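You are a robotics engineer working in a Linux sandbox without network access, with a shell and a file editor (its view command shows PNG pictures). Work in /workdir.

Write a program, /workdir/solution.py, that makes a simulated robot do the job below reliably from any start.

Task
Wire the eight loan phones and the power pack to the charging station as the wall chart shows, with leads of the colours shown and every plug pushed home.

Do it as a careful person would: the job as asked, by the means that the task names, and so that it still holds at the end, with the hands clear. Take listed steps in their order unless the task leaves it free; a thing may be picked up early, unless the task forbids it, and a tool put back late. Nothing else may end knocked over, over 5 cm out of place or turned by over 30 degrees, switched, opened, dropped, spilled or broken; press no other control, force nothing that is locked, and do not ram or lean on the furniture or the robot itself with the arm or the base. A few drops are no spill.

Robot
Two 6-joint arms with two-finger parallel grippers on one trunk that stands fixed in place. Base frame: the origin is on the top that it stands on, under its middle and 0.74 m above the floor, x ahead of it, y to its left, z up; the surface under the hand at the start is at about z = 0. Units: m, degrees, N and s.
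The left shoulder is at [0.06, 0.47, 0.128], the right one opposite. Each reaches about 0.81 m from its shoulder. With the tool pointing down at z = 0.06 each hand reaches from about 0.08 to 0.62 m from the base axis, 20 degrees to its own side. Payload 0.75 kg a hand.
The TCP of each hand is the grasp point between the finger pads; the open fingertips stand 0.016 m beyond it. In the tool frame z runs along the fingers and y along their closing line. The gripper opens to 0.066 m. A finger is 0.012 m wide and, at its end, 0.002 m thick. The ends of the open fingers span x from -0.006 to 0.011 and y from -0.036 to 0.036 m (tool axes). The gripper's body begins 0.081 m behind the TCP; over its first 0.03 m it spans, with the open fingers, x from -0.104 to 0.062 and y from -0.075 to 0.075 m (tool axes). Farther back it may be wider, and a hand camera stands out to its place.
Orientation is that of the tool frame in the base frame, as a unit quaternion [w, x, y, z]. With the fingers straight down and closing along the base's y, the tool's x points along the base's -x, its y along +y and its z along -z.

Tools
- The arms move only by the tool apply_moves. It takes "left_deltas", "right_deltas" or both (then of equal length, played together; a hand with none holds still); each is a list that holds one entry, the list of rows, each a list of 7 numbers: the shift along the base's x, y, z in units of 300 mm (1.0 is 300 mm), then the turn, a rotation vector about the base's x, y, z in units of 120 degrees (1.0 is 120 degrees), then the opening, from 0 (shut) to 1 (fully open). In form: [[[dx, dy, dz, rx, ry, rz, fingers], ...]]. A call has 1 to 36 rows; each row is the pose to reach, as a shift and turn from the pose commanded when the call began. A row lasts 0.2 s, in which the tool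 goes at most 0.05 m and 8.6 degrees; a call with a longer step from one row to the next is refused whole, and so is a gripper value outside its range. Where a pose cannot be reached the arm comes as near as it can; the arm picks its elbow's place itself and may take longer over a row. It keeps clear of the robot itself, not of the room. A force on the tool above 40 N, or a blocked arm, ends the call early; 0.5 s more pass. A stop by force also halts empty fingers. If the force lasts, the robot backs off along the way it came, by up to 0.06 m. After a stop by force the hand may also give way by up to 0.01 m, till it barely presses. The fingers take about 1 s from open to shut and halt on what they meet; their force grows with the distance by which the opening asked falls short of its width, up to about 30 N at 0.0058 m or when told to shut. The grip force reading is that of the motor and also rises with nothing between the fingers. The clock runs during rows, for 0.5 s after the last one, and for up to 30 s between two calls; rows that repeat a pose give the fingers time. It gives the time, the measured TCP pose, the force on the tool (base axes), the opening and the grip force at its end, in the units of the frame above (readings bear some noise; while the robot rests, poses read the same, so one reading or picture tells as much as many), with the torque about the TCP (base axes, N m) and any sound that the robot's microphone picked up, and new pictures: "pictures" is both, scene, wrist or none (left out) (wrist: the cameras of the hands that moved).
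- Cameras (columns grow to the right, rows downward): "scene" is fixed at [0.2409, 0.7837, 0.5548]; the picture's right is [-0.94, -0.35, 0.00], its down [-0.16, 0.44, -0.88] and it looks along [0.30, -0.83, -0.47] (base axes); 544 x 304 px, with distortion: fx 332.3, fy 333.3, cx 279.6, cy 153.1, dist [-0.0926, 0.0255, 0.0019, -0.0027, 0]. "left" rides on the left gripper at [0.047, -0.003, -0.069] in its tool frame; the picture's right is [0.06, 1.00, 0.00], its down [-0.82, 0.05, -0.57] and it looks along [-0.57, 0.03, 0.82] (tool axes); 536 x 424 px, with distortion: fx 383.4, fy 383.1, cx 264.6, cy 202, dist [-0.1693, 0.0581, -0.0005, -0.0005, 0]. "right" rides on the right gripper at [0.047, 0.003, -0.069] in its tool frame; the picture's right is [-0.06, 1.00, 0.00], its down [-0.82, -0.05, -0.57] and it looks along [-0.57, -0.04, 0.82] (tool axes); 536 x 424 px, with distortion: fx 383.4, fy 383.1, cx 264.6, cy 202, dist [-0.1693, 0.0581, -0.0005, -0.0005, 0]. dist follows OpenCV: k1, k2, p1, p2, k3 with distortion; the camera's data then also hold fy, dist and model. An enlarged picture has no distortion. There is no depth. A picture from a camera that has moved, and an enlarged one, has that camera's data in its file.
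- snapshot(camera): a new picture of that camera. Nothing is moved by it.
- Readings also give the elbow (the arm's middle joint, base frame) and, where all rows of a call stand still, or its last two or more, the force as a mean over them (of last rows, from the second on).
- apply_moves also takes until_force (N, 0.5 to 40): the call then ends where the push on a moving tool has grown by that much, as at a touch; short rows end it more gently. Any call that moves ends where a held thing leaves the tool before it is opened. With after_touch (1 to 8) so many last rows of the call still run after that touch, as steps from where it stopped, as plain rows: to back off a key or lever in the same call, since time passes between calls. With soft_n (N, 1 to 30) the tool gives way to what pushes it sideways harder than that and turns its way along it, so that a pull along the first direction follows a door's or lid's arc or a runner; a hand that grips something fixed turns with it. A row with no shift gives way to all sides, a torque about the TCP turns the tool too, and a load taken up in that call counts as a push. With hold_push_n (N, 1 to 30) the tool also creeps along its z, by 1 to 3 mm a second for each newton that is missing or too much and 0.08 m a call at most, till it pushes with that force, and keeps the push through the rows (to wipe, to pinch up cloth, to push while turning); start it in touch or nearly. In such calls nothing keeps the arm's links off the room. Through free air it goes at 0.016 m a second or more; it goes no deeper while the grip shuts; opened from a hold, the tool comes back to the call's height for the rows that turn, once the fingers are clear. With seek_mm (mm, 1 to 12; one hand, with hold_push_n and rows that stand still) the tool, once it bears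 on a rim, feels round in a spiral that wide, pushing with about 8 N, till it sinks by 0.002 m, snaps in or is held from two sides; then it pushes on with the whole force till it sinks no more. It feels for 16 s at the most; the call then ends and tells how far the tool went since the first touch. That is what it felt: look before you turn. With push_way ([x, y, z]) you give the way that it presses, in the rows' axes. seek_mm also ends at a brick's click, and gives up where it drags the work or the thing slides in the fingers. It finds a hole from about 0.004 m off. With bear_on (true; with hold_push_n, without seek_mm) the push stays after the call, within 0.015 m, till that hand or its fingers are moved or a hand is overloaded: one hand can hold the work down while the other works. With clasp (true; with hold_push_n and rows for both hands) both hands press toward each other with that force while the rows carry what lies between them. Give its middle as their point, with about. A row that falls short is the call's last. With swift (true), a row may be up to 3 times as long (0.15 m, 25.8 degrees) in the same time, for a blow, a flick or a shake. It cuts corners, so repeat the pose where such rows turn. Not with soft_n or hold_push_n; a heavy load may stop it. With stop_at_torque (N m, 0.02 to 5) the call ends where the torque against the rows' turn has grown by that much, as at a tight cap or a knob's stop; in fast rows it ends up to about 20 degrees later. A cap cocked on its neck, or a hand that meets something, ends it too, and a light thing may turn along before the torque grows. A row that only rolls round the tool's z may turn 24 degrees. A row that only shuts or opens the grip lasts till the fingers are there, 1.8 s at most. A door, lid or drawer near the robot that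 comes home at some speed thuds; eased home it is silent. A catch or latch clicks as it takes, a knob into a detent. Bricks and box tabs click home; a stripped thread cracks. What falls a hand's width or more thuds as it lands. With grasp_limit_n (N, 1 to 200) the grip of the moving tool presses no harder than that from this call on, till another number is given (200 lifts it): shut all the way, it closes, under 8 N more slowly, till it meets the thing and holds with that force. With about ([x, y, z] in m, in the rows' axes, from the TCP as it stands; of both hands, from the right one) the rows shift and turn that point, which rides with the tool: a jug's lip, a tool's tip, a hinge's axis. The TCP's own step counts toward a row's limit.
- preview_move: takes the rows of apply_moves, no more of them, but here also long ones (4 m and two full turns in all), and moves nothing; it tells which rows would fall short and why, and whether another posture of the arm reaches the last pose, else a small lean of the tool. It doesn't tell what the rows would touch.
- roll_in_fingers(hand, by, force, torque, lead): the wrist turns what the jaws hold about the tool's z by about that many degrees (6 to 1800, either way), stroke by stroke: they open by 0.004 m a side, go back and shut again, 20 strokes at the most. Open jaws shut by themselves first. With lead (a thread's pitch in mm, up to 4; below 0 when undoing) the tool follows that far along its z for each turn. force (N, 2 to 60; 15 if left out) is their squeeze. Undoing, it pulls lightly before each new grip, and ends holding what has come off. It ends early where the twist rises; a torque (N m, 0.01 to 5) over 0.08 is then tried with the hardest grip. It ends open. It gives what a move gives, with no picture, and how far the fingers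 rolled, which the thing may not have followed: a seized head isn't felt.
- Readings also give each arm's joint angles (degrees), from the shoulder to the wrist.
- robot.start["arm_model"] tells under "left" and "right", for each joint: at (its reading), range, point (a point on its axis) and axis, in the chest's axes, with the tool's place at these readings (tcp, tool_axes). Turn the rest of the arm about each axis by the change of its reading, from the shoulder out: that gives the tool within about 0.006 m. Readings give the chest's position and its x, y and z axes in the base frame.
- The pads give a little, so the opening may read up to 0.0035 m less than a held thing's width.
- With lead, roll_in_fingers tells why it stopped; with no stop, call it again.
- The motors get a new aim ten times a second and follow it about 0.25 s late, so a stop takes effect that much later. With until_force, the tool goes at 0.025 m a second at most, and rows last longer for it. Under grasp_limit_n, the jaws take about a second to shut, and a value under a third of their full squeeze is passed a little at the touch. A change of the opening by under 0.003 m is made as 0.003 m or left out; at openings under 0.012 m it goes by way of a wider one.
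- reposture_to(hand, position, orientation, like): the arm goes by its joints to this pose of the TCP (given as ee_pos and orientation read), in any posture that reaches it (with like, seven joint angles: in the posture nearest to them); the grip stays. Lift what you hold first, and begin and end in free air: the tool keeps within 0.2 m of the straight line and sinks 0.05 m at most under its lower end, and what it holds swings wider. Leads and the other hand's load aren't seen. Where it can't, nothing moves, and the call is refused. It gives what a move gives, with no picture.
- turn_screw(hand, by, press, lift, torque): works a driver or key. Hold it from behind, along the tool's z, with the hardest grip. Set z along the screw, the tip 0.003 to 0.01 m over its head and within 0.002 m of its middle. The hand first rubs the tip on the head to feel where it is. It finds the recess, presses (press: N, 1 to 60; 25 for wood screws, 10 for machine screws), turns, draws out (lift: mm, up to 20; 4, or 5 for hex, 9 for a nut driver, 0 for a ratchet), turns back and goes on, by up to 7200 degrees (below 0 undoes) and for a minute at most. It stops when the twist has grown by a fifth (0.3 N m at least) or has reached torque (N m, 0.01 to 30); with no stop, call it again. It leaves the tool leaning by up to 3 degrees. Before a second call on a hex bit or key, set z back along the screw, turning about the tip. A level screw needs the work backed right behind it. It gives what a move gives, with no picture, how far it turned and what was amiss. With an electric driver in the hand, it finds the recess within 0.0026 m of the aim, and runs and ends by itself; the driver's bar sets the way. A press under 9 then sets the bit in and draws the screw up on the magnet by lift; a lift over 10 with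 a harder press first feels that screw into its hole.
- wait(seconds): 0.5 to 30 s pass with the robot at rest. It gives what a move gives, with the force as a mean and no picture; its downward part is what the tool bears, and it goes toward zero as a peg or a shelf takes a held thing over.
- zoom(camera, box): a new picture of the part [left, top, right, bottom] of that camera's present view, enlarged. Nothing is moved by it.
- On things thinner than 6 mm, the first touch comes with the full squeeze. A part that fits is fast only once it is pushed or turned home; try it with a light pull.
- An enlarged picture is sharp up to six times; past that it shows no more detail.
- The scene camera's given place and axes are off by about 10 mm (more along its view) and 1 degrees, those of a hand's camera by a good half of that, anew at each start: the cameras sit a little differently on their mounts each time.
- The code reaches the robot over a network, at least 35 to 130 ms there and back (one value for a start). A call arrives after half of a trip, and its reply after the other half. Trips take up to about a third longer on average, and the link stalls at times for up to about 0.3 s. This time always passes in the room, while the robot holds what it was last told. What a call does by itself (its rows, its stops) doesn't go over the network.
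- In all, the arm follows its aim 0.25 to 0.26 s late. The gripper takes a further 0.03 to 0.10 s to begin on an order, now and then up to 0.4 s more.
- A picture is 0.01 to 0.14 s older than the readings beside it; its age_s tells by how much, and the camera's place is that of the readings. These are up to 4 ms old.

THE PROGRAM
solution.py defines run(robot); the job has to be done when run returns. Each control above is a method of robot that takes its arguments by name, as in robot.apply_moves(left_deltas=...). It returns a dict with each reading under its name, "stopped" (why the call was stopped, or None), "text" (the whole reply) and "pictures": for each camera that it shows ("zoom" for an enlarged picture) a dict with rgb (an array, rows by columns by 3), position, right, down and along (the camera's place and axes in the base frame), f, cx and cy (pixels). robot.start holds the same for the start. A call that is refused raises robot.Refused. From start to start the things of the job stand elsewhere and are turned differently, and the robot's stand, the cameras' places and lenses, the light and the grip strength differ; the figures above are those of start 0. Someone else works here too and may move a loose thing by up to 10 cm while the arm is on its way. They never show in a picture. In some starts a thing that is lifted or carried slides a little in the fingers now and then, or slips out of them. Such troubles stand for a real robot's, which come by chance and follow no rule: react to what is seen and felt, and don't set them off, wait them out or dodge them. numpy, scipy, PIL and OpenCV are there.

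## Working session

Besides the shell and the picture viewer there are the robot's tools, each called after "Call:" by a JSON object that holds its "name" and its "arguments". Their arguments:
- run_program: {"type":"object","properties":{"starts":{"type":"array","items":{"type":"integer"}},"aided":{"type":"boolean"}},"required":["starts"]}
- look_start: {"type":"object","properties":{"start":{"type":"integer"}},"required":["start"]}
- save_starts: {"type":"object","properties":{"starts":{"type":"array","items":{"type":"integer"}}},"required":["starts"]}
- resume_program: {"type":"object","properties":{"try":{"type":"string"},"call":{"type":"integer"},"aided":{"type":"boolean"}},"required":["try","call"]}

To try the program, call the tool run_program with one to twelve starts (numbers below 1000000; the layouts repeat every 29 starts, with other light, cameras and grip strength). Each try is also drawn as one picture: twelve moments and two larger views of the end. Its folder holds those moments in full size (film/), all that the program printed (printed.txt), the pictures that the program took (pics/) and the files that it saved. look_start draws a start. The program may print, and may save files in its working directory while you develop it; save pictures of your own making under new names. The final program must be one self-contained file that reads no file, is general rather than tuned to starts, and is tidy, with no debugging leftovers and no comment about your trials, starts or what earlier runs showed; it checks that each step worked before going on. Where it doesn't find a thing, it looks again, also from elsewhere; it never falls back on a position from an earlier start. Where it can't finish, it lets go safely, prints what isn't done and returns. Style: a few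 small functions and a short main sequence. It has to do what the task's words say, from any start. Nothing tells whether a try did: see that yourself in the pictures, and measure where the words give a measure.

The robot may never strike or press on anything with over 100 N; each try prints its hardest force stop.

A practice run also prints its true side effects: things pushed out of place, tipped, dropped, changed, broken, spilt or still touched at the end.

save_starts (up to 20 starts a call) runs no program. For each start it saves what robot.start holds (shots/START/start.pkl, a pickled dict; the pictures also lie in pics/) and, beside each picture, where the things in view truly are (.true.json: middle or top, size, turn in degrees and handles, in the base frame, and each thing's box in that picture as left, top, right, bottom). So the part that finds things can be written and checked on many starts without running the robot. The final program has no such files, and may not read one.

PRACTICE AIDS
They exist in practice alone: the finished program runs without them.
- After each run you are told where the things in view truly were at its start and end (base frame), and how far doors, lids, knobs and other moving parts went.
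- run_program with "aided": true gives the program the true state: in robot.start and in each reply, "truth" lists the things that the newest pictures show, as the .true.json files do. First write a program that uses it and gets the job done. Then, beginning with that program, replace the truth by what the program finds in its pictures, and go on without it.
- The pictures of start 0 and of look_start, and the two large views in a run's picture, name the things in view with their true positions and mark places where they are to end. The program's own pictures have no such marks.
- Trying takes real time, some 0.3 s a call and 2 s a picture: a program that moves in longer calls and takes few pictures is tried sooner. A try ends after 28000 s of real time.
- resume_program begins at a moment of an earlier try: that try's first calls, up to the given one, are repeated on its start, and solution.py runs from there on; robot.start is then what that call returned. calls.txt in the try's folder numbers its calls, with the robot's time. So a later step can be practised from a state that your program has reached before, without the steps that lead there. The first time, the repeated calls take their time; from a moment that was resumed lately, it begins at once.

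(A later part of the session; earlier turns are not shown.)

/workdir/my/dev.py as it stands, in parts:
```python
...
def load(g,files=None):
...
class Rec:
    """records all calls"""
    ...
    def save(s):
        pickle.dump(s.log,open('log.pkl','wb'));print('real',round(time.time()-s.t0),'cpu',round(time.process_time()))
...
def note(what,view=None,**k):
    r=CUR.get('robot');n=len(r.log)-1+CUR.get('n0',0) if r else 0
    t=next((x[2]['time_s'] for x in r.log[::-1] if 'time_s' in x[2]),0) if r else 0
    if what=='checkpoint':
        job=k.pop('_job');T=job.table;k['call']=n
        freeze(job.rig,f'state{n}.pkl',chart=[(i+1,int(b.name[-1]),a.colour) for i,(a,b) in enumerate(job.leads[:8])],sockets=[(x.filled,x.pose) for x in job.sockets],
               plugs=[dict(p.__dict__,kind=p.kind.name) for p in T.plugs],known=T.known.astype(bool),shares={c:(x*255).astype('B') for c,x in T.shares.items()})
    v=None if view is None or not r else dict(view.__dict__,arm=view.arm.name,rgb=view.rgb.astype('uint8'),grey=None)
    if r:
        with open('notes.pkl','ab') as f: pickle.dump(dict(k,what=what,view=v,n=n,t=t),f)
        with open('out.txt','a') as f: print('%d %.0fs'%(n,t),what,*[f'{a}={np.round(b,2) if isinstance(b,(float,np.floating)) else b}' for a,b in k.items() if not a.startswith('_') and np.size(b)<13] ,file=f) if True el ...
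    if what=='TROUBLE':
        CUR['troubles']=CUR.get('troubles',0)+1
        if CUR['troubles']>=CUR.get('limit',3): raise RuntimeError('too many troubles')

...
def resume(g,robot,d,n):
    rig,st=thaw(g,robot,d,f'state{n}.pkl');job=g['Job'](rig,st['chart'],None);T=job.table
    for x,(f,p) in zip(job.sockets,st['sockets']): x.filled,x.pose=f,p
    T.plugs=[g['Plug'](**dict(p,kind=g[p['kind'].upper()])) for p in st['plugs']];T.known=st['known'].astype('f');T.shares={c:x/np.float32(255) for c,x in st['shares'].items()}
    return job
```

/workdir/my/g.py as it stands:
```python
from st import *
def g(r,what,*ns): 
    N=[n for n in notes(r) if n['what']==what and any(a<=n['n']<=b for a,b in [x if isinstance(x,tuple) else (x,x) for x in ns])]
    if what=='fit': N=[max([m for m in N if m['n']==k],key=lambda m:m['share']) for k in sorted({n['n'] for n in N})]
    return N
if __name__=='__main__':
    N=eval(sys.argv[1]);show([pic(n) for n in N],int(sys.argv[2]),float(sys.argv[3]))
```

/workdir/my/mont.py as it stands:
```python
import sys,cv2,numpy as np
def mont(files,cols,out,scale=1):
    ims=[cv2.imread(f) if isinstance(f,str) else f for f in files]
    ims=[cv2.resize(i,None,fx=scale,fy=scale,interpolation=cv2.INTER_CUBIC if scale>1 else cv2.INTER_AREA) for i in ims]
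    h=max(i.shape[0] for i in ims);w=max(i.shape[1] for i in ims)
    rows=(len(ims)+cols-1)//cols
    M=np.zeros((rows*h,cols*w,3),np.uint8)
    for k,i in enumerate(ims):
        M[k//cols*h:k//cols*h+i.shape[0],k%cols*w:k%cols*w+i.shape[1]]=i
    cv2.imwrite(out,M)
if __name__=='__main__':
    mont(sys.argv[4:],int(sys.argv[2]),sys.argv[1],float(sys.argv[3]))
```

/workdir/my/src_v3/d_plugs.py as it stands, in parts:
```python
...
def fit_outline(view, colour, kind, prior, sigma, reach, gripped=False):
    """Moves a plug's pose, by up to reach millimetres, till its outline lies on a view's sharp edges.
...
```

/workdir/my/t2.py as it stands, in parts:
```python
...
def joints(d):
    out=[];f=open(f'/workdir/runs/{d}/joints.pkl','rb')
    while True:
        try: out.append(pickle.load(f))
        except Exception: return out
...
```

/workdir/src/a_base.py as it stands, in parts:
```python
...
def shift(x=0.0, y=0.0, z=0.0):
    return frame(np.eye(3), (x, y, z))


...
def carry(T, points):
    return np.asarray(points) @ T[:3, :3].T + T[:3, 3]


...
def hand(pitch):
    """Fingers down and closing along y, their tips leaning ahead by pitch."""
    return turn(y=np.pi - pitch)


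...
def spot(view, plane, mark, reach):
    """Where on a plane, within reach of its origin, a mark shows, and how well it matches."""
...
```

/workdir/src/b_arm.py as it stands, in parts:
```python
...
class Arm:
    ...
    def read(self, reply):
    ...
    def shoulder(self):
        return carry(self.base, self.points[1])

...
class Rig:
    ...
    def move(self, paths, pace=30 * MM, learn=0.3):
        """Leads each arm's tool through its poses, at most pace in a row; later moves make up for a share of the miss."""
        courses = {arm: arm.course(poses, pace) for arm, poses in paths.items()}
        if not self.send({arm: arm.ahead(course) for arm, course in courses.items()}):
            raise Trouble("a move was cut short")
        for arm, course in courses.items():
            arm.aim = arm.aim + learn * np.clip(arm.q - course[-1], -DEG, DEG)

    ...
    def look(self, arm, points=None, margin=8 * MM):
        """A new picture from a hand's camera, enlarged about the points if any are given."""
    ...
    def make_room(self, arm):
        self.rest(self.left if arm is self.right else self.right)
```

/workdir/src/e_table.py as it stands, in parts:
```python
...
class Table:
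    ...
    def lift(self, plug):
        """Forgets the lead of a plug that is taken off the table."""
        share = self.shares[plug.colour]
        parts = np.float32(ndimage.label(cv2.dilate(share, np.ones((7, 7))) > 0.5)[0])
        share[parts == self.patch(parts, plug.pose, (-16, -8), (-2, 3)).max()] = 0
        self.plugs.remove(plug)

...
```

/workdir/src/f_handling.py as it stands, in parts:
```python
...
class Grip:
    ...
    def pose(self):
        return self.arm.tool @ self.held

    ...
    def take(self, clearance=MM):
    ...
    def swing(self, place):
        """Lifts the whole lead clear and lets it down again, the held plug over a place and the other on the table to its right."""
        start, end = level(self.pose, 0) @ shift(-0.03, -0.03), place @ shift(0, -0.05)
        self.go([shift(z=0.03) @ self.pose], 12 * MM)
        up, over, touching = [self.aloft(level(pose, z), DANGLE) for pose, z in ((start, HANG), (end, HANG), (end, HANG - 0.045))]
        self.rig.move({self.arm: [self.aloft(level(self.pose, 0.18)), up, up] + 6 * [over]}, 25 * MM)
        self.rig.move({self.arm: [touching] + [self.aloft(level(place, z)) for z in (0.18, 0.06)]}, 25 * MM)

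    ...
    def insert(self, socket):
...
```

```bash
cd /workdir/my; cat > t3.py <<'E'
from st import *
d=sys.argv[1];a,b=int(sys.argv[2]),int(sys.argv[3])
f=open(f'/workdir/runs/{d}/joints.pkl','rb');J=[]
while True:
    try: J.append(pickle.load(f))
    except EOFError: break
L=pickle.load(open(f'/workdir/runs/{d}/log.pkl','rb'))
for j in J:
    if a<=j['n']<=b:
        r=L[j['n']-(J[-1]['n']-max(i for i,x in enumerate(L) if x[0]=='apply_moves'))][2]
        print(j['n'],j['arm'],j['who'][-2],len(j['aims']),'q',j['q']/DEG,'aim-q',(j['aims'][-1]-j['q'])/DEG,'F',r[j['arm']+'_ft_force'],j['ok'])
E
python t3.py 029_start21 246 277 | cut -c1-210
```

```text
246 right press 8 q [ 52.53  39.    62.33 -22.26  61.93  57.08] aim-q [-1.35  0.82 -0.18 -1.46 -0.92 -0.11] F [-26.6, -22.9, -2.9] True
247 right press 2 q [ 52.2   39.39  61.77 -22.68  61.64  56.82] aim-q [-1.9   0.83 -0.63 -1.67 -0.75 -0.23] F [-32.3, -22.9, -2.4] True
248 right insert 2 q [ 52.42  39.5   61.51 -22.4   62.12  57.06] aim-q [-0.22 -0.11  0.26 -0.28 -0.47 -0.24] F [14.8, 4.1, -0.1] True
249 right release 1 q [ 53.65  39.47  61.97 -20.76  62.28  56.95] aim-q [-1.45 -0.08 -0.2  -1.93 -0.63 -0.14] F [12.0, 14.0, 1.0] True
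250 right release 3 q [ 56.53  36.52  61.46 -19.11  66.26  57.22] aim-q [-1.83 -1.28 -0.05 -1.34 -0.56 -0.43] F [5.2, 6.2, -3.9] True
251 right look 8 q [ 49.66  39.07  43.7   27.21 117.99  58.36] aim-q [-1.66  2.45 -3.63 -1.96  2.7  -1.31] F [-18.4, -20.5, -9.2] True
253 right examine 12 q [ 64.51  16.17 106.35 -26.51  46.92  76.51] aim-q [-1.94  0.99  0.71 -2.02 -0.96  0.5 ] F [0.3, 3.1, 5.8] True
255 right take 9 q [ 61.79  20.58 106.33 -28.88  41.58  77.89] aim-q [-1.6   1.85  0.39 -1.53 -0.71  0.25] F [-3.5, -4.0, 14.7] True
256 left let_go 1 q [ 15.85 -21.33 107.02   1.75  91.44  12.47] aim-q [ 0.29 -0.18  1.9  -0.88 -1.53  0.17] F [-0.8, 0.9, -0.8] True
257 left let_go 1 q [ 15.85 -21.29 105.75   2.23  92.64  12.53] aim-q [ 0.   -0.04  1.27 -0.47 -1.21 -0.06] F [-7.6, 0.9, -9.0] True
258 right let_go 1 q [ 61.79  20.63 106.29 -29.06  41.51  77.89] aim-q [-1.59  1.8   0.44 -1.35 -0.64  0.24] F [-3.1, -3.6, 14.3] True
259 right let_go 10 q [ 63.23  10.93  95.85 -21.89  60.59  68.39] aim-q [-1.56 -1.29 -0.11 -1.02 -0.33 -0.39] F [-1.5, -0.4, -8.5] True
260 left survey 1 q [ 15.71 -21.31 104.61   2.87  93.54  12.49] aim-q [ 0.05  0.04  0.93 -0.45 -0.85 -0.03] F [-6.9, 1.6, -8.7] True
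260 right survey 1 q [ 64.1   10.98  95.12 -20.82  61.57  68.31] aim-q [-0.88 -1.16  0.11 -0.91 -0.52 -0.1 ] F [0.2, -2.3, -8.7] True
261 left survey 10 q [ 60.1   41.05  33.07  25.78 112.76  69.55] aim-q [ 0.14 -0.46  2.93 -0.46 -1.43 -1.03] F [-3.8, 7.8, -1.7] True
261 right survey 8 q [ 14.8    0.53 101.28   4.13 110.77  14.01] aim-q [-0.93  1.8  -1.79 -0.95  0.39 -0.83] F [-12.8, -3.1, -5.2] True
264 left survey 6 q [ 45.02  19.99  71.05  28.57 108.2   50.47] aim-q [-0.03 -1.64  1.88 -0.28 -0.52 -0.62] F [15.0, -14.9, 4.8] True
264 right survey 4 q [ 34.26  10.33  89.13  15.61 109.3   34.77] aim-q [-0.37  1.03 -1.24 -0.81 -0.01 -0.3 ] F [-10.7, -8.6, -3.1] True
267 left survey 4 q [ 30.39   1.45  96.43  21.34 108.06  32.56] aim-q [-0.1  -1.14  1.65 -0.7  -0.71  0.04] F [12.2, -7.4, 4.3] True
267 right survey 4 q [ 48.23  28.34  61.8   23.37 112.63  52.77] aim-q [-0.04  0.81 -0.53 -0.36  0.16 -0.28] F [-14.0, -14.6, -6.7] True
270 left rest 5 q [ 15.59 -20.55 107.97   1.25  89.97  12.14] aim-q [ 0.48 -0.92  1.25 -0.83 -0.81  0.46] F [10.8, -3.7, 7.3] True
271 right look 3 q [ 48.23  40.31  41.18  25.44 120.2   57.49] aim-q [-0.14  1.21 -1.11 -0.19  0.5  -0.31] F [-17.9, -19.4, -8.6] True
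273 right examine 12 q [ 63.02  15.62 107.07 -28.26  46.07  76.57] aim-q [-0.46  1.53 -0.02 -0.26 -0.11  0.43] F [1.0, 3.4, 4.9] True
275 right take 8 q [ 60.49  21.39 106.23 -30.41  40.89  77.47] aim-q [-0.43  1.24  0.16  0.17 -0.16 -0.15] F [-0.7, 2.2, 10.8] True
276 right take 1 q [ 60.5   21.35 106.34 -30.58  40.68  77.64] aim-q [-0.44  1.28  0.06  0.34  0.05 -0.32] F [-0.1, 5.5, 11.5] True
277 right go 3 q [ 60.69  17.93 105.22 -28.81  44.47  74.89] aim-q [-0.26 -0.88 -1.    0.55  0.85 -0.44] F [-0.4, -1.4, -8.6] True
```

```bash
cd /workdir/my; python - <<'E'
import pickle
L=pickle.load(open('/workdir/runs/029_start21/log.pkl','rb'))
for i in (247,248,249):
    print(i,[l for l in L[i][2]['text'].split('\n') if not l.startswith(('left','chest'))], L[i][2]['stopped'])
print(L[299][2]['text'][-900:])
print(L[299][2].keys())
E
```

```text
247 ['time_s: 396.8', 'right_ee_pos: [0.4767, -0.0437, 0.0866]', 'right_orientation: [0.236, -0.027, 0.971, 0.012]', 'right_ft_force: [-32.3, -22.9, -2.4]', 'right_moment: [0.06, 0.04, 0.07]', 'right_width: 0.0114', 'right_finger_force: 30.8', 'right_joint angles: [52.2, 39.4, 0.0, 61.8, -22.7, 61.7, 56.9]', 'right_elbow: [0.2049, -0.2828, 0.3219]', "right joints allow a turn about the tool's z of: [110.0, -230.0]", 'heard: snap', 'stops so far: 3, the hardest at 40 N'] None
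248 ['time_s: 398.3', 'right_ee_pos: [0.4743, -0.0423, 0.0864]', 'right_orientation: [0.233, -0.025, 0.972, 0.012]', 'right_ft_force: [14.8, 4.1, -0.1]', 'right_moment: [0.3, -0.47, 0.14]', 'right_width: 0.0114', 'right_finger_force: 31.0', 'right_joint angles: [52.4, 39.5, 0.0, 61.5, -22.4, 62.2, 57.2]', 'right_elbow: [0.204, -0.2819, 0.322]', "right joints allow a turn about the tool's z of: [110.0, -230.0]", 'stops so far: 3, the hardest at 40 N'] None
249 ['time_s: 399.3', 'right_ee_pos: [0.4596, -0.033, 0.0818]', 'right_orientation: [0.219, -0.032, 0.975, 0.018]', 'right_ft_force: [12.0, 14.0, 1.0]', 'right_mean force: [12.18, 10.84, -0.28]', 'right_moment: [-0.08, -0.04, -0.05]', 'right_width: 0.0226', 'right_finger_force: 0.5', 'right_joint angles: [53.7, 39.5, 0.0, 62.0, -20.8, 62.3, 57.1]', 'right_elbow: [0.2001, -0.2788, 0.322]', "right joints allow a turn about the tool's z of: [110.0, -230.0]", 'stops so far: 3, the hardest at 40 N'] None
.029, 0.999, -0.016]
left_ft_force: [2.4, -1.1, 2.3]
left_moment: [0.01, 0.24, 0.0]
left_width: 0.0659
left_finger_force: 0.0
left_joint angles: [15.4, -21.3, 0.0, 108.3, 1.1, 89.7, 12.0]
left_elbow: [0.0091, 0.4841, 0.4291]
right_ee_pos: [0.4209, -0.0435, 0.0444]
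right_orientation: [0.27, -0.032, 0.962, 0.016]
right_ft_force: [5.3, 8.1, 2.3]
right_moment: [0.04, 0.0, -0.05]
right_width: 0.0149
right_finger_force: 31.1
right_joint angles: [58.3, 34.3, 0.0, 80.9, -33.0, 49.7, 72.9]
right_elbow: [0.1749, -0.284, 0.342]
right joints allow a turn about the tool's z of: [100.0, -240.0]
chest position: [-0.0, -0.0002, 0.128]
chest axes: [[1.0, 0.0, 0.0], [0.0, 1.0, 0.0], [0.0, 0.0, 1.0]]
heard: snap
stops so far: 4, the hardest at 40 N
stopped in row 2 (right hand): the force on the tool passed its limit at 40 N (the readings are from after the stop); the commanded pose is now the measured one
dict_keys(['stopped', 'text', 'time_s', 'left_ee_pos', 'left_orientation', 'left_ft_force', 'left_moment', 'left_width', 'left_finger_force', 'left_joint angles', 'left_elbow', 'right_ee_pos', 'right_orientation', 'right_ft_force', 'right_moment', 'right_width', 'right_finger_force', 'right_joint angles', 'right_elbow', "right joints allow a turn about the tool's z of", 'chest position', 'chest axes', 'heard', 'stops so far', 'stopped in row 2 (right hand)', 'real'])
```

```bash
cd /workdir/my; cat > t4.py <<'E'
from st import *
rows=[]
for p in sorted(glob.glob('/workdir/runs/0[2-9]*/joints.pkl')):
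    f=open(p,'rb');J=[]
    while True:
        try: J.append(pickle.load(f))
        except EOFError: break
    for arm in('left','right'):
        K=[j for j in J if j['arm']==arm and 'sag' in j and 'strain' in j]
        for a,b in zip(K,K[1:]):
            if a['ok'] and b['ok']:
                d=a['J']@(a['aims'][-1]-a['sag']-a['q'])
                e0=a['J']@(a['aims'][-1]-a['q']-a['strain']);e1=b['J']@(b['aims'][-1]-b['q']-b['strain'])
                rows.append((norm(d[:3])/MM,norm(d[3:])/DEG,norm((e1-e0)[:3])/MM,norm(e1[:3])/MM,p.split('/')[-2],a['n'],a['who'][-2]))
rows.sort(reverse=True)
print(len(rows))
for r in rows[:16]: print('%.1f %.1f jump %.1f err %.1f'%r[:4],*r[4:])
print()
for r in sorted(rows,key=lambda r:-r[2])[:8]: print('%.1f %.1f jump %.1f err %.1f'%r[:4],*r[4:])
print(np.percentile([r[3] for r in rows if r[4]>'027'],[50,90,99]))
E
python t4.py
```

```text
3743
65.2 6.0 jump 3.1 err 55.5 027_start22 699 press
64.8 5.7 jump 21.1 err 7.2 027_start22 690 press
59.6 5.4 jump 2.4 err 57.0 027_start22 700 press
58.6 5.5 jump 15.5 err 42.1 027_start22 701 insert
58.0 5.5 jump 53.8 err 57.3 027_start22 698 press
57.7 5.1 jump 2.8 err 15.7 027_start22 689 press
51.2 4.9 jump 3.6 err 11.4 027_start22 697 press
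50.9 4.5 jump 1.8 err 14.8 027_start22 688 press
50.7 4.8 jump 3.1 err 44.7 027_start22 703 press
49.1 4.7 jump 6.4 err 45.8 027_start22 704 press
47.4 4.2 jump 13.0 err 33.5 027_start22 705 insert
44.4 4.2 jump 16.9 err 7.2 024_start21 214 press
41.3 3.7 jump 3.1 err 13.3 027_start22 687 press
40.6 4.0 jump 1.0 err 11.8 027_start22 696 press
40.1 4.0 jump 2.4 err 31.4 027_start22 707 press
39.7 3.8 jump 6.6 err 7.9 027_start4 382 press

58.0 5.5 jump 53.8 err 57.3 027_start22 698 press
15.6 0.9 jump 31.4 err 2.8 029_start4 225 let_go
12.0 1.0 jump 30.1 err 15.3 027_start4 397 take
27.9 2.9 jump 29.3 err 22.9 029_start21 247 press
3.0 0.9 jump 26.1 err 24.3 027_start4 232 look
3.8 1.5 jump 24.5 err 24.6 027_start4 1046 rest
9.2 0.7 jump 24.3 err 4.1 027_start4 184 let_go
7.1 0.5 jump 23.2 err 23.4 027_start4 179 look
[ 2.15  5.75 19.14]
```

```bash
cd /workdir/my; cat >> t4.py <<'E'
import itertools as it
big=sorted([(r[4],r[5],round(r[3]),r[6]) for r in rows if r[3]>9 and r[4]>'027'])
for k,g in it.groupby(big,key=lambda r:r[0]): print(k,' '.join('%d:%d%s'%(r[1],r[2],r[3][:3]) for r in g))
E
python t4.py | tail -7 | cut -c1-900;  python t3.py 027_start4 232 236 | cut -c1-210
```

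```text
[ 2.15  5.75 19.14]
027_start21 74:13pre 75:15pre 87:14exa 89:17tak 109:15exa 112:17tak 134:11exa 136:9tak 139:13ins 143:11ins 194:10go 314:13tak 350:14pre 356:12pre 374:15go 402:12go 404:10lay 406:13rel 411:16sur
027_start22 70:16swi 97:10tak 167:10swi 227:10pre 228:16pre 287:14swi 346:10exa 348:10tak 387:18go 410:14exa 412:12tak 422:10pre 554:9exa 579:12pre 580:15pre 588:19go 616:22swi 617:9go 673:17pre 686:10pre 687:13pre 688:15pre 689:16pre 695:11pre 696:12pre 697:11pre 698:57pre 699:56pre 700:57pre 701:42ins 703:45pre 704:46pre 705:33ins 707:31pre 708:34pre 709:21ins 711:20pre 712:21pre 713:11ins 716:10pre 717:9go 745:11swi 885:10swi
027_start4 86:11exa 88:15tak 110:13exa 113:10tak 135:9exa 142:12pre 179:23loo 182:28exa 212:10go 232:24loo 235:27exa 301:10exa 347:12pre 355:18exa 395:17exa 397:15tak 425:18go 447:11exa 449:10tak 454:14pre 577:13exa 579:11tak 597:13swi 720:22exa 722:16tak 731:10pre 732:14pre 744:19exa 746:19tak 838:9ins 840:11pre 859:11rel 891:9exa 897:9swi 903:16loo 925:10exa 927:11tak 961:9swi 967:17loo 969:24exa 986:12loo 989:13exa 1006:18res 1010:18exa 1026:14res 1030:18exa 1046:25res 1069:24res
029_start21 88:9pre 89:11pre 102:10ins 104:14pre 137:11pre 138:11pre 151:11ins 153:18pre 156:15ins 160:13ins 162:14pre 181:11pre 189:15exa 191:12tak 196:11pre 197:15pre 205:12exa 220:9exa 228:9ins 230:15pre 233:11ins 234:13rel 235:12rel 239:17exa 241:13tak 244:10ins 246:17pre 247:23pre 248:24ins 249:25rel 250:20rel 251:17loo 253:19exa 255:19tak 258:14let 259:11let 260:10sur 273:11exa 275:12tak 287:11exa 289:9tak 345:9pre 358:11ins 360:11pre 377:10pre 378:14pre 393:16pre 438:11ins 473:16ins 511:14pre
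029_start22 66:12tak 107:11pre 122:10pre 123:12pre 224:10pre 247:22exa 249:12tak
029_start4 101:18ins 105:16ins 109:17ins 111:15pre 128:9pre 129:12pre 137:10exa 139:10tak 142:15ins 148:14pre 182:12pre 197:20exa 199:17tak 222:20exa 224:29tak 252:13ins 254:22pre 257:12ins 259:12pre 267:16exa 269:10tak
232 left look 5 q [ 45.55  33.47  51.33  22.93 116.45  56.34] aim-q [ 0.28  0.66  0.5  -0.14 -0.61 -0.35] F [-16.5, 15.9, -7.4] True
235 left examine 23 q [ 25.13  30.93  79.74  23.29  73.27 -98.31] aim-q [ 0.61  1.67  1.5  -0.23 -1.79 -0.14] F [6.6, 1.5, 20.6] True
```

```bash
cd /workdir; cp -r src my/src_v4; cat > solution.py <<'E'
import sys;sys.path.insert(0,'/workdir/my')
from dev import *;load(globals())
def main(robot):
    job=resume(globals(),robot,'029_start21',46)
    port=job.leads[0][0]
    plug=max((p for p in job.table.plugs if p.kind is NARROW and p.colour=='white'),key=lambda p:p.pose[1,3])
    grip=job.take(plug,plug.pose);job.table.lift(plug)
    place=shift(-0.08,0.385,0.004)
    grip.swing(place);grip.lay(place)
    job.look(-0.12,0.33)
    plug=max((p for p in job.table.plugs if p.kind is WIDE and p.colour=='white'),key=lambda p:p.pose[1,3])
    grip=job.take(plug,port.pose)
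    before=port.pose@shift(-0.034)
    grip.go([shift(-0.01,0,0.03)@grip.pose,before])
    grip.insert(port)
def run(robot):
    robot=Rec(robot)
    try: main(robot)
    except Exception: traceback.print_exc(file=sys.stdout,limit=-3)
    robot.save()
E
```

```text
(no output)
```

Call:
{"name": "resume_program", "arguments": {"try": "029_start21", "call": 46, "aided": true}}

```text
start 21: the program ran to its end; ended at 92 s after 28 calls; force stops 0; side effects: none; picture: runs/030_start21/film.png
truly, at the start (base frame, m): white lead middle [0.25, 0.247, 0.002]; wide plug middle [0.338, 0.282, 0.004], turned -81.0 degrees; narrow plug middle [0.344, 0.242, 0.004], turned -81.0 degrees; red lead middle [0.275, 0.145, 0.002]; wide plug middle [0.368, 0.168, 0.004], turned -88.0 degrees; narrow plug middle [0.369, 0.128, 0.004], turned -88.0 degrees; white lead middle [0.283, 0.075, 0.002]; wide plug middle [0.376, 0.096, 0.004], turned -90.0 degrees; narrow plug middle [0.376, 0.056, 0.004], turned -90.0 degrees; red lead middle [0.236, 0.004, 0.002]; wide plug middle [0.329, 0.025, 0.004], turned -90.0 degrees; narrow plug middle [0.328, -0.015, 0.004], turned -90.0 degrees; red lead middle [0.256, -0.077, 0.002]; wide plug middle [0.348, -0.052, 0.004], turned -87.0 degrees; narrow plug middle [0.35, -0.092, 0.004], turned -87.0 degrees; white lead middle [0.262, -0.149, 0.002]
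truly, at the end (base frame, m): white lead middle [0.331, 0.192, 0.016]; wide plug middle [0.418, 0.215, 0.028], turned -87.0 degrees; narrow plug middle [0.366, 0.266, 0.008], turned -14.0 degrees; red lead middle [0.275, 0.145, 0.002]; wide plug middle [0.368, 0.168, 0.004], turned -88.0 degrees; white lead middle [0.283, 0.075, 0.002]; narrow plug middle [0.376, 0.056, 0.004], turned -90.0 degrees; red lead middle [0.236, 0.004, 0.002]; wide plug middle [0.329, 0.025, 0.004], turned -90.0 degrees; narrow plug middle [0.328, -0.015, 0.004], turned -90.0 degrees; red lead middle [0.256, -0.077, 0.002]; white lead middle [0.262, -0.149, 0.002]; narrow plug middle [0.355, -0.163, 0.004], turned -87.0 degrees; white lead middle [0.3, -0.224, 0.002]; wide plug middle [0.391, -0.198, 0.004], turned -87.0 degrees; narrow plug middle [0.393, -0.238, 0.004], turned -87.0 degrees
real 95 cpu 3
```

```bash
cd /workdir/my; grep -v "fit\|table\|aloft" ../runs/030_start21/out.txt | sed 's/  */ /g' | cut -c1-130; python g.py "g('030_start21','table',(0,530))+g('030_start21','fit',(0,254))" 4 0.8
```

```text
49 48s lies at=[-71.96 305.43 3.92 0.01 1.51 5.57] pitch=22.0 arm=left crowding=0.23999999463558197
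50 51s down miss=[-0.41 0.12 -0.03 -0.06 0.01 0.07]
51 52s grasp width=11.4 inhand=[ 0.02 0. -0.16 0. 1.47 0. ]
63 76s lies at=[-94.2 344.43 4.52 0.53 0.89 -36.67] pitch=22.0 arm=left crowding=23.59000015258789
64 78s down miss=[-0.21 -0.5 -0.52 -0.32 0.26 -0.4 ]
65 80s grasp width=14.9 inhand=[-0.05 0. -0.06 0. 0.92 0. ]
68 84s sight slip=[ 0.44 0.18 -0.65 0.37 -0.6 -0.25] port=[0. 0.25 0.21] score=0.9300000071525574
69 86s peck aside=(0, 0) aim=[0. 0.] at=[ 3.03 0.06 -0.26] force=[-13.2 4.9 0.8]
70 87s push F=12 at=[ 5. 0.32 -0.22] force=[-26.6 12. 0.7]
71 88s reply text=heard: snap
71 88s push F=16 at=[9.53 0.63 0.12] force=[-32.3 13.4 -1.6]
71 88s SEATED name=port 1
```

View /workdir/my/m.png

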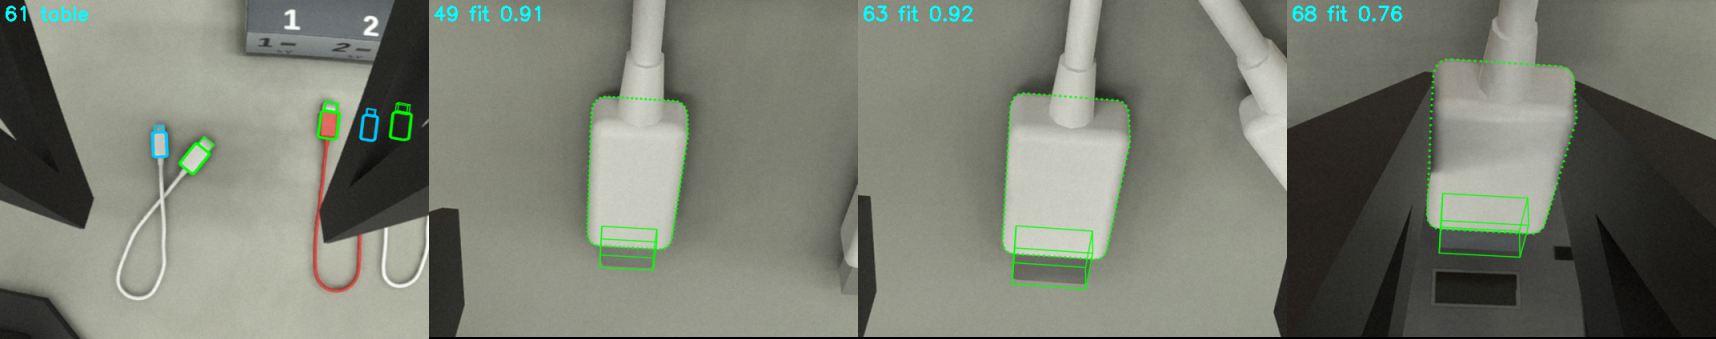

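```bash
cd /workdir/my; python - <<'E'
import pickle
L=pickle.load(open('/workdir/runs/030_start21/log.pkl','rb'))
for i,(n,k,r) in enumerate(L):
    if r.get('truth') and i: print(i+46,n,[t for t in r['truth'] if 'plug' in t['name']][:2])
E
ls ../runs/030_start21 ../runs/030_start21/pics | head -20
```

```text
47 apply_moves [{'name': 'wide plug', 'centre': [0.338, 0.282, 0.004], 'size': [0.016, 0.008, 0.042], 'yaw': -81.0, 'tilt': 90, 'foot_top_z': [0.0, 0.009]}, {'name': 'narrow plug', 'centre': [0.344, 0.242, 0.004], 'size': [0.012, 0.007, 0.038], 'yaw': -81.0, 'tilt': 90, 'foot_top_z': [0.0, 0.007]}]
48 apply_moves [{'name': 'wide plug', 'centre': [0.338, 0.282, 0.004], 'size': [0.016, 0.008, 0.042], 'yaw': -81.0, 'tilt': 90, 'foot_top_z': [0.0, 0.009]}, {'name': 'narrow plug', 'centre': [0.344, 0.242, 0.004], 'size': [0.012, 0.007, 0.038], 'yaw': -81.0, 'tilt': 90, 'foot_top_z': [0.0, 0.007]}]
49 zoom [{'name': 'wide plug', 'centre': [0.338, 0.282, 0.004], 'size': [0.016, 0.008, 0.042], 'yaw': -81.0, 'tilt': 90, 'foot_top_z': [0.0, 0.009]}, {'name': 'narrow plug', 'centre': [0.344, 0.242, 0.004], 'size': [0.012, 0.007, 0.038], 'yaw': -81.0, 'tilt': 90, 'foot_top_z': [0.0, 0.007]}]
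50 apply_moves [{'name': 'wide plug', 'centre': [0.338, 0.282, 0.004], 'size': [0.016, 0.008, 0.042], 'yaw': -81.0, 'tilt': 90, 'foot_top_z': [0.0, 0.009]}, {'name': 'narrow plug', 'centre': [0.344, 0.242, 0.004], 'size': [0.012, 0.007, 0.038], 'yaw': -81.0, 'tilt': 90, 'foot_top_z': [0.0, 0.007]}]
51 apply_moves [{'name': 'wide plug', 'centre': [0.338, 0.282, 0.004], 'size': [0.016, 0.008, 0.042], 'yaw': -81.0, 'tilt': 90, 'foot_top_z': [0.0, 0.009]}, {'name': 'narrow plug', 'centre': [0.344, 0.243, 0.003], 'size': [0.012, 0.007, 0.038], 'yaw': -81.0, 'tilt': 90, 'foot_top_z': [0.0, 0.007]}]
52 apply_moves [{'name': 'wide plug', 'centre': [0.338, 0.282, 0.004], 'size': [0.016, 0.008, 0.042], 'yaw': -81.0, 'tilt': 90, 'foot_top_z': [0.0, 0.009]}, {'name': 'narrow plug', 'centre': [0.344, 0.244, 0.031], 'size': [0.012, 0.007, 0.038], 'yaw': -81.0, 'tilt': 90, 'foot_top_z': [0.028, 0.035]}]
53 apply_moves [{'name': 'wide plug', 'centre': [0.328, 0.282, 0.037], 'size': [0.016, 0.008, 0.042], 'yaw': 71.0, 'tilt': 2, 'foot_top_z': [0.015, 0.058]}, {'name': 'narrow plug', 'centre': [0.399, 0.292, 0.319], 'size': [0.012, 0.007, 0.038], 'yaw': -86.0, 'tilt': 91, 'foot_top_z': [0.315, 0.323]}]
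54 apply_moves [{'name': 'wide plug', 'centre': [0.324, 0.295, 0.009], 'size': [0.016, 0.008, 0.042], 'yaw': -120.0, 'tilt': 90, 'foot_top_z': [0.0, 0.018]}, {'name': 'narrow plug', 'centre': [0.331, 0.323, 0.061], 'size': [0.012, 0.007, 0.038], 'yaw': -87.0, 'tilt': 91, 'foot_top_z': [0.057, 0.065]}]
55 apply_moves [{'name': 'wide plug', 'centre': [0.322, 0.288, 0.004], 'size': [0.016, 0.008, 0.042], 'yaw': -124.0, 'tilt': 90, 'foot_top_z': [0.0, 0.009]}, {'name': 'narrow plug', 'centre': [0.331, 0.323, 0.005], 'size': [0.012, 0.007, 0.038], 'yaw': -87.0, 'tilt': 92, 'foot_top_z': [0.001, 0.009]}]
56 apply_moves [{'name': 'wide plug', 'centre': [0.322, 0.288, 0.004], 'size': [0.016, 0.008, 0.042], 'yaw': -123.0, 'tilt': 90, 'foot_top_z': [0.0, 0.009]}, {'name': 'narrow plug', 'centre': [0.33, 0.323, 0.004], 'size': [0.012, 0.007, 0.038], 'yaw': -87.0, 'tilt': 91, 'foot_top_z': [0.0, 0.008]}]
57 apply_moves [{'name': 'wide plug', 'centre': [0.322, 0.288, 0.004], 'size': [0.016, 0.008, 0.042], 'yaw': -123.0, 'tilt': 90, 'foot_top_z': [0.0, 0.009]}, {'name': 'narrow plug', 'centre': [0.331, 0.322, 0.005], 'size': [0.012, 0.007, 0.038], 'yaw': -82.0, 'tilt': 84, 'foot_top_z': [-0.001, 0.01]}]
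58 apply_moves [{'name': 'wide plug', 'centre': [0.322, 0.288, 0.004], 'size': [0.016, 0.008, 0.042], 'yaw': -123.0, 'tilt': 90, 'foot_top_z': [0.0, 0.009]}, {'name': 'narrow plug', 'centre': [0.331, 0.322, 0.005], 'size': [0.012, 0.007, 0.038], 'yaw': -82.0, 'tilt': 84, 'foot_top_z': [-0.001, 0.01]}]
59 apply_moves [{'name': 'wide plug', 'centre': [0.322, 0.288, 0.004], 'size': [0.016, 0.008, 0.042], 'yaw': -123.0, 'tilt': 90, 'foot_top_z': [0.0, 0.009]}, {'name': 'narrow plug', 'centre': [0.331, 0.322, 0.005], 'size': [0.012, 0.007, 0.038], 'yaw': -82.0, 'tilt': 84, 'foot_top_z': [-0.001, 0.01]}]
60 apply_moves [{'name': 'wide plug', 'centre': [0.322, 0.288, 0.004], 'size': [0.016, 0.008, 0.042], 'yaw': -123.0, 'tilt': 90, 'foot_top_z': [0.0, 0.009]}, {'name': 'narrow plug', 'centre': [0.331, 0.322, 0.005], 'size': [0.012, 0.007, 0.038], 'yaw': -82.0, 'tilt': 84, 'foot_top_z': [-0.001, 0.01]}]
61 snapshot [{'name': 'wide plug', 'centre': [0.322, 0.288, 0.004], 'size': [0.016, 0.008, 0.042], 'yaw': -123.0, 'tilt': 90, 'foot_top_z': [0.0, 0.009]}, {'name': 'narrow plug', 'centre': [0.331, 0.322, 0.005], 'size': [0.012, 0.007, 0.038], 'yaw': -82.0, 'tilt': 84, 'foot_top_z': [-0.001, 0.01]}]
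62 apply_moves [{'name': 'wide plug', 'centre': [0.322, 0.288, 0.004], 'size': [0.016, 0.008, 0.042], 'yaw': -123.0, 'tilt': 90, 'foot_top_z': [0.0, 0.009]}, {'name': 'narrow plug', 'centre': [0.331, 0.322, 0.005], 'size': [0.012, 0.007, 0.038], 'yaw': -82.0, 'tilt': 84, 'foot_top_z': [-0.001, 0.01]}]
63 zoom [{'name': 'wide plug', 'centre': [0.322, 0.288, 0.004], 'size': [0.016, 0.008, 0.042], 'yaw': -123.0, 'tilt': 90, 'foot_top_z': [0.0, 0.009]}, {'name': 'narrow plug', 'centre': [0.331, 0.322, 0.005], 'size': [0.012, 0.007, 0.038], 'yaw': -82.0, 'tilt': 84, 'foot_top_z': [-0.001, 0.01]}]
64 apply_moves [{'name': 'wide plug', 'centre': [0.322, 0.288, 0.004], 'size': [0.016, 0.008, 0.042], 'yaw': -123.0, 'tilt': 90, 'foot_top_z': [0.0, 0.009]}, {'name': 'narrow plug', 'centre': [0.331, 0.322, 0.005], 'size': [0.012, 0.007, 0.038], 'yaw': -82.0, 'tilt': 84, 'foot_top_z': [-0.001, 0.01]}]
65 apply_moves [{'name': 'wide plug', 'centre': [0.322, 0.288, 0.004], 'size': [0.016, 0.008, 0.042], 'yaw': -123.0, 'tilt': 90, 'foot_top_z': [0.0, 0.009]}, {'name': 'narrow plug', 'centre': [0.33, 0.322, 0.005], 'size': [0.012, 0.007, 0.038], 'yaw': -82.0, 'tilt': 84, 'foot_top_z': [-0.001, 0.01]}]
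66 apply_moves [{'name': 'wide plug', 'centre': [0.384, 0.213, 0.027], 'size': [0.016, 0.008, 0.042], 'yaw': -87.0, 'tilt': 91, 'foot_top_z': [0.022, 0.032]}, {'name': 'narrow plug', 'centre': [0.346, 0.264, 0.008], 'size': [0.012, 0.007, 0.038], 'yaw': -25.0, 'tilt': 68, 'foot_top_z': [-0.002, 0.018]}]
67 apply_moves [{'name': 'wide plug', 'centre': [0.396, 0.213, 0.026], 'size': [0.016, 0.008, 0.042], 'yaw': -87.0, 'tilt': 91, 'foot_top_z': [0.022, 0.031]}, {'name': 'narrow plug', 'centre': [0.352, 0.264, 0.008], 'size': [0.012, 0.007, 0.038], 'yaw': -22.0, 'tilt': 69, 'foot_top_z': [-0.002, 0.018]}]
68 zoom [{'name': 'wide plug', 'centre': [0.396, 0.213, 0.026], 'size': [0.016, 0.008, 0.042], 'yaw': -87.0, 'tilt': 91, 'foot_top_z': [0.022, 0.031]}, {'name': 'narrow plug', 'centre': [0.352, 0.264, 0.008], 'size': [0.012, 0.007, 0.038], 'yaw': -22.0, 'tilt': 69, 'foot_top_z': [-0.002, 0.018]}]
69 apply_moves [{'name': 'wide plug', 'centre': [0.412, 0.214, 0.028], 'size': [0.016, 0.008, 0.042], 'yaw': -87.0, 'tilt': 90, 'foot_top_z': [0.024, 0.033]}, {'name': 'narrow plug', 'centre': [0.362, 0.265, 0.008], 'size': [0.012, 0.007, 0.038], 'yaw': -16.0, 'tilt': 66, 'foot_top_z': [-0.003, 0.019]}]
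70 apply_moves [{'name': 'wide plug', 'centre': [0.414, 0.214, 0.028], 'size': [0.016, 0.008, 0.042], 'yaw': -87.0, 'tilt': 90, 'foot_top_z': [0.024, 0.033]}, {'name': 'narrow plug', 'centre': [0.363, 0.265, 0.008], 'size': [0.012, 0.007, 0.038], 'yaw': -16.0, 'tilt': 67, 'foot_top_z': [-0.003, 0.019]}]
71 apply_moves [{'name': 'wide plug', 'centre': [0.419, 0.215, 0.028], 'size': [0.016, 0.008, 0.042], 'yaw': -87.0, 'tilt': 90, 'foot_top_z': [0.024, 0.032]}, {'name': 'narrow plug', 'centre': [0.366, 0.266, 0.008], 'size': [0.012, 0.007, 0.038], 'yaw': -14.0, 'tilt': 67, 'foot_top_z': [-0.003, 0.019]}]
72 apply_moves [{'name': 'wide plug', 'centre': [0.418, 0.215, 0.028], 'size': [0.016, 0.008, 0.042], 'yaw': -86.0, 'tilt': 90, 'foot_top_z': [0.024, 0.032]}, {'name': 'narrow plug', 'centre': [0.366, 0.266, 0.008], 'size': [0.012, 0.007, 0.038], 'yaw': -14.0, 'tilt': 67, 'foot_top_z': [-0.003, 0.019]}]
73 apply_moves [{'name': 'wide plug', 'centre': [0.418, 0.215, 0.028], 'size': [0.016, 0.008, 0.042], 'yaw': -87.0, 'tilt': 90, 'foot_top_z': [0.024, 0.032]}, {'name': 'narrow plug', 'centre': [0.366, 0.266, 0.008], 'size': [0.012, 0.007, 0.038], 'yaw': -14.0, 'tilt': 67, 'foot_top_z': [-0.003, 0.019]}]
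74 apply_moves [{'name': 'wide plug', 'centre': [0.418, 0.215, 0.028], 'size': [0.016, 0.008, 0.042], 'yaw': -87.0, 'tilt': 90, 'foot_top_z': [0.024, 0.032]}, {'name': 'narrow plug', 'centre': [0.366, 0.266, 0.008], 'size': [0.012, 0.007, 0.038], 'yaw': -14.0, 'tilt': 67, 'foot_top_z': [-0.003, 0.019]}]
../runs/030_start21:
calls.txt
film
film.png
joints.pkl
log.pkl
notes.pkl
out.txt
pics
printed.txt
solution.py

../runs/030_start21/pics:
054_right.json
054_right.png
058_zoom.json
058_zoom.png
074_left.json
074_left.png
076_zoom.json
```

```bash
cd /workdir; cat > solution.py <<'E'
import sys;sys.path.insert(0,'/workdir/my')
from dev import *;load(globals())
def main(robot):
    job=resume(globals(),robot,'029_start21',445);rig=job.rig;CUR['n0']=rig.n0=527
    for a in rig.arms: a.read(robot.start);a.aim=a.q+a.strain;a.opening=OPEN
    for s in job.sockets: s.filled=True
    note("checkpoint", None, _job=job)
    for x,z,pitch in((-0.03,0.125,0),(0.01,0.125,-15)):
      for socket in sorted(job.sockets,key=lambda s:-s.pose[1,3]):
        y=socket.pose[1,3]
        arm=min(rig.arms,key=lambda a:abs(a.shoulder[1]-y));rig.make_room(arm)
        T=shift(x,y,z)@hand(pitch*DEG)
        if norm(gap(T,arm.tool)[:3])>0.01: rig.move({arm:[T]})
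        view=rig.look(arm,carry(socket.pose,socket.kind.solid),15*MM)
        pose,share=fit_outline(view,socket.colour,socket.kind,socket.pose,np.repeat([MM,DEG],3)*(3,1.5,0.5,2,3,4),6)
        tr=[t for t in robot.log[-1][2]['truth'] if 'plug' in t['name']]
        c=carry(inv(arm.base)@socket.pose,(-0.012,0,0));t=min(tr,key=lambda t:norm(c-t['centre']),default=None)
        note('fit',view,colour=socket.colour,kind=socket.kind.name,pose=pose,share=share,off=gap(np.eye(4),inv(socket.pose)@pose)/U,mark=spot(view,socket.pose@UPRIGHT,socket.mark,4*MM)[1],_socket=socket.pose,name=socket.name[-7:],t=t and str((t['centre'],t['yaw'],t['tilt'])))
def run(robot):
    robot=Rec(robot)
    try: main(robot)
    except Exception: traceback.print_exc(file=sys.stdout,limit=-3)
    robot.save()
E
sed -i "s/dict(k,what=what,view=v,n=n,t=t)/dict(k,what=what,view=v,n=n,time=t)/" my/dev.py
```

```text
(no output)
```

Call:
{"name": "resume_program", "arguments": {"try": "029_start21", "call": 527, "aided": true}}

```text
start 21: the program ran to its end; ended at 911 s after 59 calls; force stops 10, the hardest at 40 N; side effects: none; picture: runs/031_start21/film.png
truly, at the start (base frame, m): white lead middle [0.25, 0.247, 0.002]; wide plug middle [0.338, 0.282, 0.004], turned -81.0 degrees; narrow plug middle [0.344, 0.242, 0.004], turned -81.0 degrees; red lead middle [0.275, 0.145, 0.002]; wide plug middle [0.368, 0.168, 0.004], turned -88.0 degrees; narrow plug middle [0.369, 0.128, 0.004], turned -88.0 degrees; white lead middle [0.283, 0.075, 0.002]; wide plug middle [0.376, 0.096, 0.004], turned -90.0 degrees; narrow plug middle [0.376, 0.056, 0.004], turned -90.0 degrees; red lead middle [0.236, 0.004, 0.002]; wide plug middle [0.329, 0.025, 0.004], turned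 -90.0 degrees; narrow plug middle [0.328, -0.015, 0.004], turned -90.0 degrees; red lead middle [0.256, -0.077, 0.002]; wide plug middle [0.348, -0.052, 0.004], turned -87.0 degrees; narrow plug middle [0.35, -0.092, 0.004], turned -87.0 degrees; white lead middle [0.262, -0.149, 0.002]
truly, at the end (base frame, m): white lead middle [0.369, 0.162, 0.023]; wide plug middle [0.418, 0.215, 0.028], turned -87.0 degrees; narrow plug middle [0.473, 0.149, 0.067], turned -87.0 degrees; red lead middle [0.375, 0.159, 0.038]; wide plug middle [0.427, 0.079, 0.028], turned -87.0 degrees; white lead middle [0.374, 0.094, 0.022]; narrow plug middle [0.477, 0.081, 0.067], turned -87.0 degrees; red lead middle [0.376, -0.036, 0.024]; wide plug middle [0.435, -0.057, 0.028], turned -87.0 degrees; white lead middle [0.394, -0.245, 0.022]; wide plug middle [0.443, -0.193, 0.028], turned -87.0 degrees; narrow plug middle [0.497, -0.257, 0.067], turned -87.0 degrees; white lead middle [0.397, -0.181, 0.037]; wide plug middle [0.447, -0.26, 0.028], turned -87.0 degrees; narrow plug middle [0.489, -0.122, 0.067], turned -86.0 degrees; red lead middle [0.393, -0.18, 0.024]
real 83 cpu 10
```

```bash
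cd /workdir/my; grep "fit\|reply" ../runs/031_start21/out.txt | sed 's/  */ /g; s/colour=//; s/kind=[a-z]*//; s/ [0-9]*s fit//; s/name=//' | cut -c1-150 | awk 'NR<=18{print} NR>18{sub(/ t=.*/,"");print}'; python g.py "g('031_start21','fit',(0,1254))" 9 0.36
```

```text
529 white  share=0.8 off=[ 0.82 0.3 -0.4 0.22 3.28 0.14] mark=0 port 1 t=([0.418, 0.215, 0.028], -87.0, 90)
530 red  share=0.91 off=[ 0.78 0.59 -0.01 -1.51 0.54 0.35] mark=0 n bay 1 t=([0.468, 0.218, 0.067], -86.0, 91)
532 white  share=0.91 off=[ 0.24 -0.57 0.48 -0.32 0.55 0.1 ] mark=0 n bay 2 t=([0.473, 0.149, 0.067], -87.0, 91)
533 white  share=0.57 off=[ 0.82 0.04 -0.55 0.56 0.36 0.16] mark=0 port 2 t=([0.422, 0.147, 0.028], -87.0, 90)
535 white  share=0.91 off=[ 0.21 -0.64 0.45 0.73 0.57 0.14] mark=0 n bay 3 t=([0.477, 0.081, 0.067], -87.0, 91)
536 red  share=0.7 off=[ 1.3 0.22 -0.77 0.63 -8.05 0.11] mark=0 port 3 t=([0.427, 0.079, 0.028], -87.0, 90)
539 red  share=0.38 off=[-0.6 3.47 1.75 -2.97 -0.53 3.9 ] mark=0.5199999809265137 port 4 t=([0.43, 0.011, 0.028], -88.0, 90)
540 red  share=0.9 off=[ 0.83 1.36 -0.29 -0.38 0.39 -0.02] mark=0 n bay 4 t=([0.481, 0.015, 0.067], -87.0, 91)
542 red  share=0.91 off=[-2.39 1.58 0.07 0.56 -1.41 -8.68] mark=0.6299999952316284 n bay 5 t=([0.482, -0.051, 0.067], -95.0, 93)
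543 red  share=0.93 off=[ 0.41 0.43 -0.46 -0.29 1.82 0.02] mark=0 port 5 t=([0.435, -0.057, 0.028], -87.0, 90)
545 red  share=0.91 off=[ 0.45 0.38 -0.67 -0.09 1.82 0.08] mark=0 port 6 t=([0.435, -0.057, 0.028], -87.0, 90)
546 white  share=0.91 off=[-0.01 0.59 0.75 -0.86 1.03 0.25] mark=0 n bay 6 t=([0.482, -0.051, 0.067], -95.0, 93)
548 red  share=0.91 off=[ 0.57 0.98 0.42 -0.16 0.75 -0.35] mark=0.3499999940395355 n bay 7 t=([0.482, -0.051, 0.067], -95.0, 93)
549 white  share=0.68 off=[0.15 0.35 0.5 0.18 3.39 0.08] mark=0 port 7 t=([0.435, -0.057, 0.028], -87.0, 90)
551 white  share=0.91 off=[ 0.28 1.12 0.95 0.16 0.99 -0.15] mark=0.20999999344348907 n bay 8 t=([0.482, -0.051, 0.067], -95.0, 93)
552 white  share=0.75 off=[ 0.39 0.79 0.33 -0.16 3.75 -0.22] mark=0 port 8 t=([0.435, -0.057, 0.028], -87.0, 90)
554 black  share=0.72 off=[ 0.58 0.44 -0.67 0.37 -2. 0.06] mark=0.4699999988079071 DC IN t=([0.435, -0.057, 0.028], -87.0, 90)
556 black  share=0.95 off=[ 0.55 -0.02 -0.67 0.41 -1.42 0.24] mark=0.14000000059604645 er pack t=([0.435, -0.057, 0.028], -87.0, 90)
559 white  share=0.63 off=[ 1.13 0.01 0.07 0.91 -3.54 -0.17] mark=0 port 1
560 red  share=0.91 off=[ 1.19 0.21 -0.42 -1.39 1.35 0.38] mark=0 n bay 1
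562 white  share=0.92 off=[ 0.97 -0.56 0.15 0.27 2.26 0.15] mark=0 n bay 2
563 white  share=0.56 off=[ 0.97 0.05 -0.08 -1.81 -1.7 -0.13] mark=0 port 2
565 white  share=0.91 off=[ 0.78 -1. 0.56 0.35 1.71 -0.03] mark=0 n bay 3
566 red  share=0.7 off=[ 0.91 -0.23 -0.2 0.08 -2.32 0.06] mark=0 port 3
569 red  share=0.37 off=[ 4.67 5.87 0.7 -0.51 -9.27 2.04] mark=0 port 4
570 red  share=0.9 off=[ 1.8 2.71 0.19 -0.42 0.43 -0.12] mark=0 n bay 4
572 red  share=0.92 off=[-1.89 1.84 -0.09 1.06 -1.77 -8.63] mark=0.550000011920929 n bay 5
573 red  share=0.63 off=[ 0.37 0.74 0.18 -0.98 0.27 -0.07] mark=0.6800000071525574 port 5
575 red  share=0.74 off=[ 0.79 1.12 -0.15 -0.37 -1.23 -0.06] mark=0 port 6
576 white  share=0.91 off=[ 0.75 1.14 0.74 -0.7 2.82 0.17] mark=0 n bay 6
578 red  share=0.91 off=[ 0.88 1.31 0.33 -0.21 1.69 -0.41] mark=0.6600000262260437 n bay 7
579 white  share=0.79 off=[ 0.44 0.37 0.74 -4.22 0.25 -0.13] mark=0 port 7
581 white  share=0.91 off=[ 0.68 1.26 0.69 0.05 2.91 -0.23] mark=0 n bay 8
582 white  share=0.61 off=[ 0.65 1.1 0.32 -0.36 0.24 -0.06] mark=0 port 8
584 black  share=0.97 off=[ 0.08 0.74 -0.26 -0.14 -1.14 0.1 ] mark=0.550000011920929 DC IN
586 black  share=0.38 off=[-2.1 0.07 0.03 0.28 0.43 0.3 ] mark=-0.0 er pack
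```

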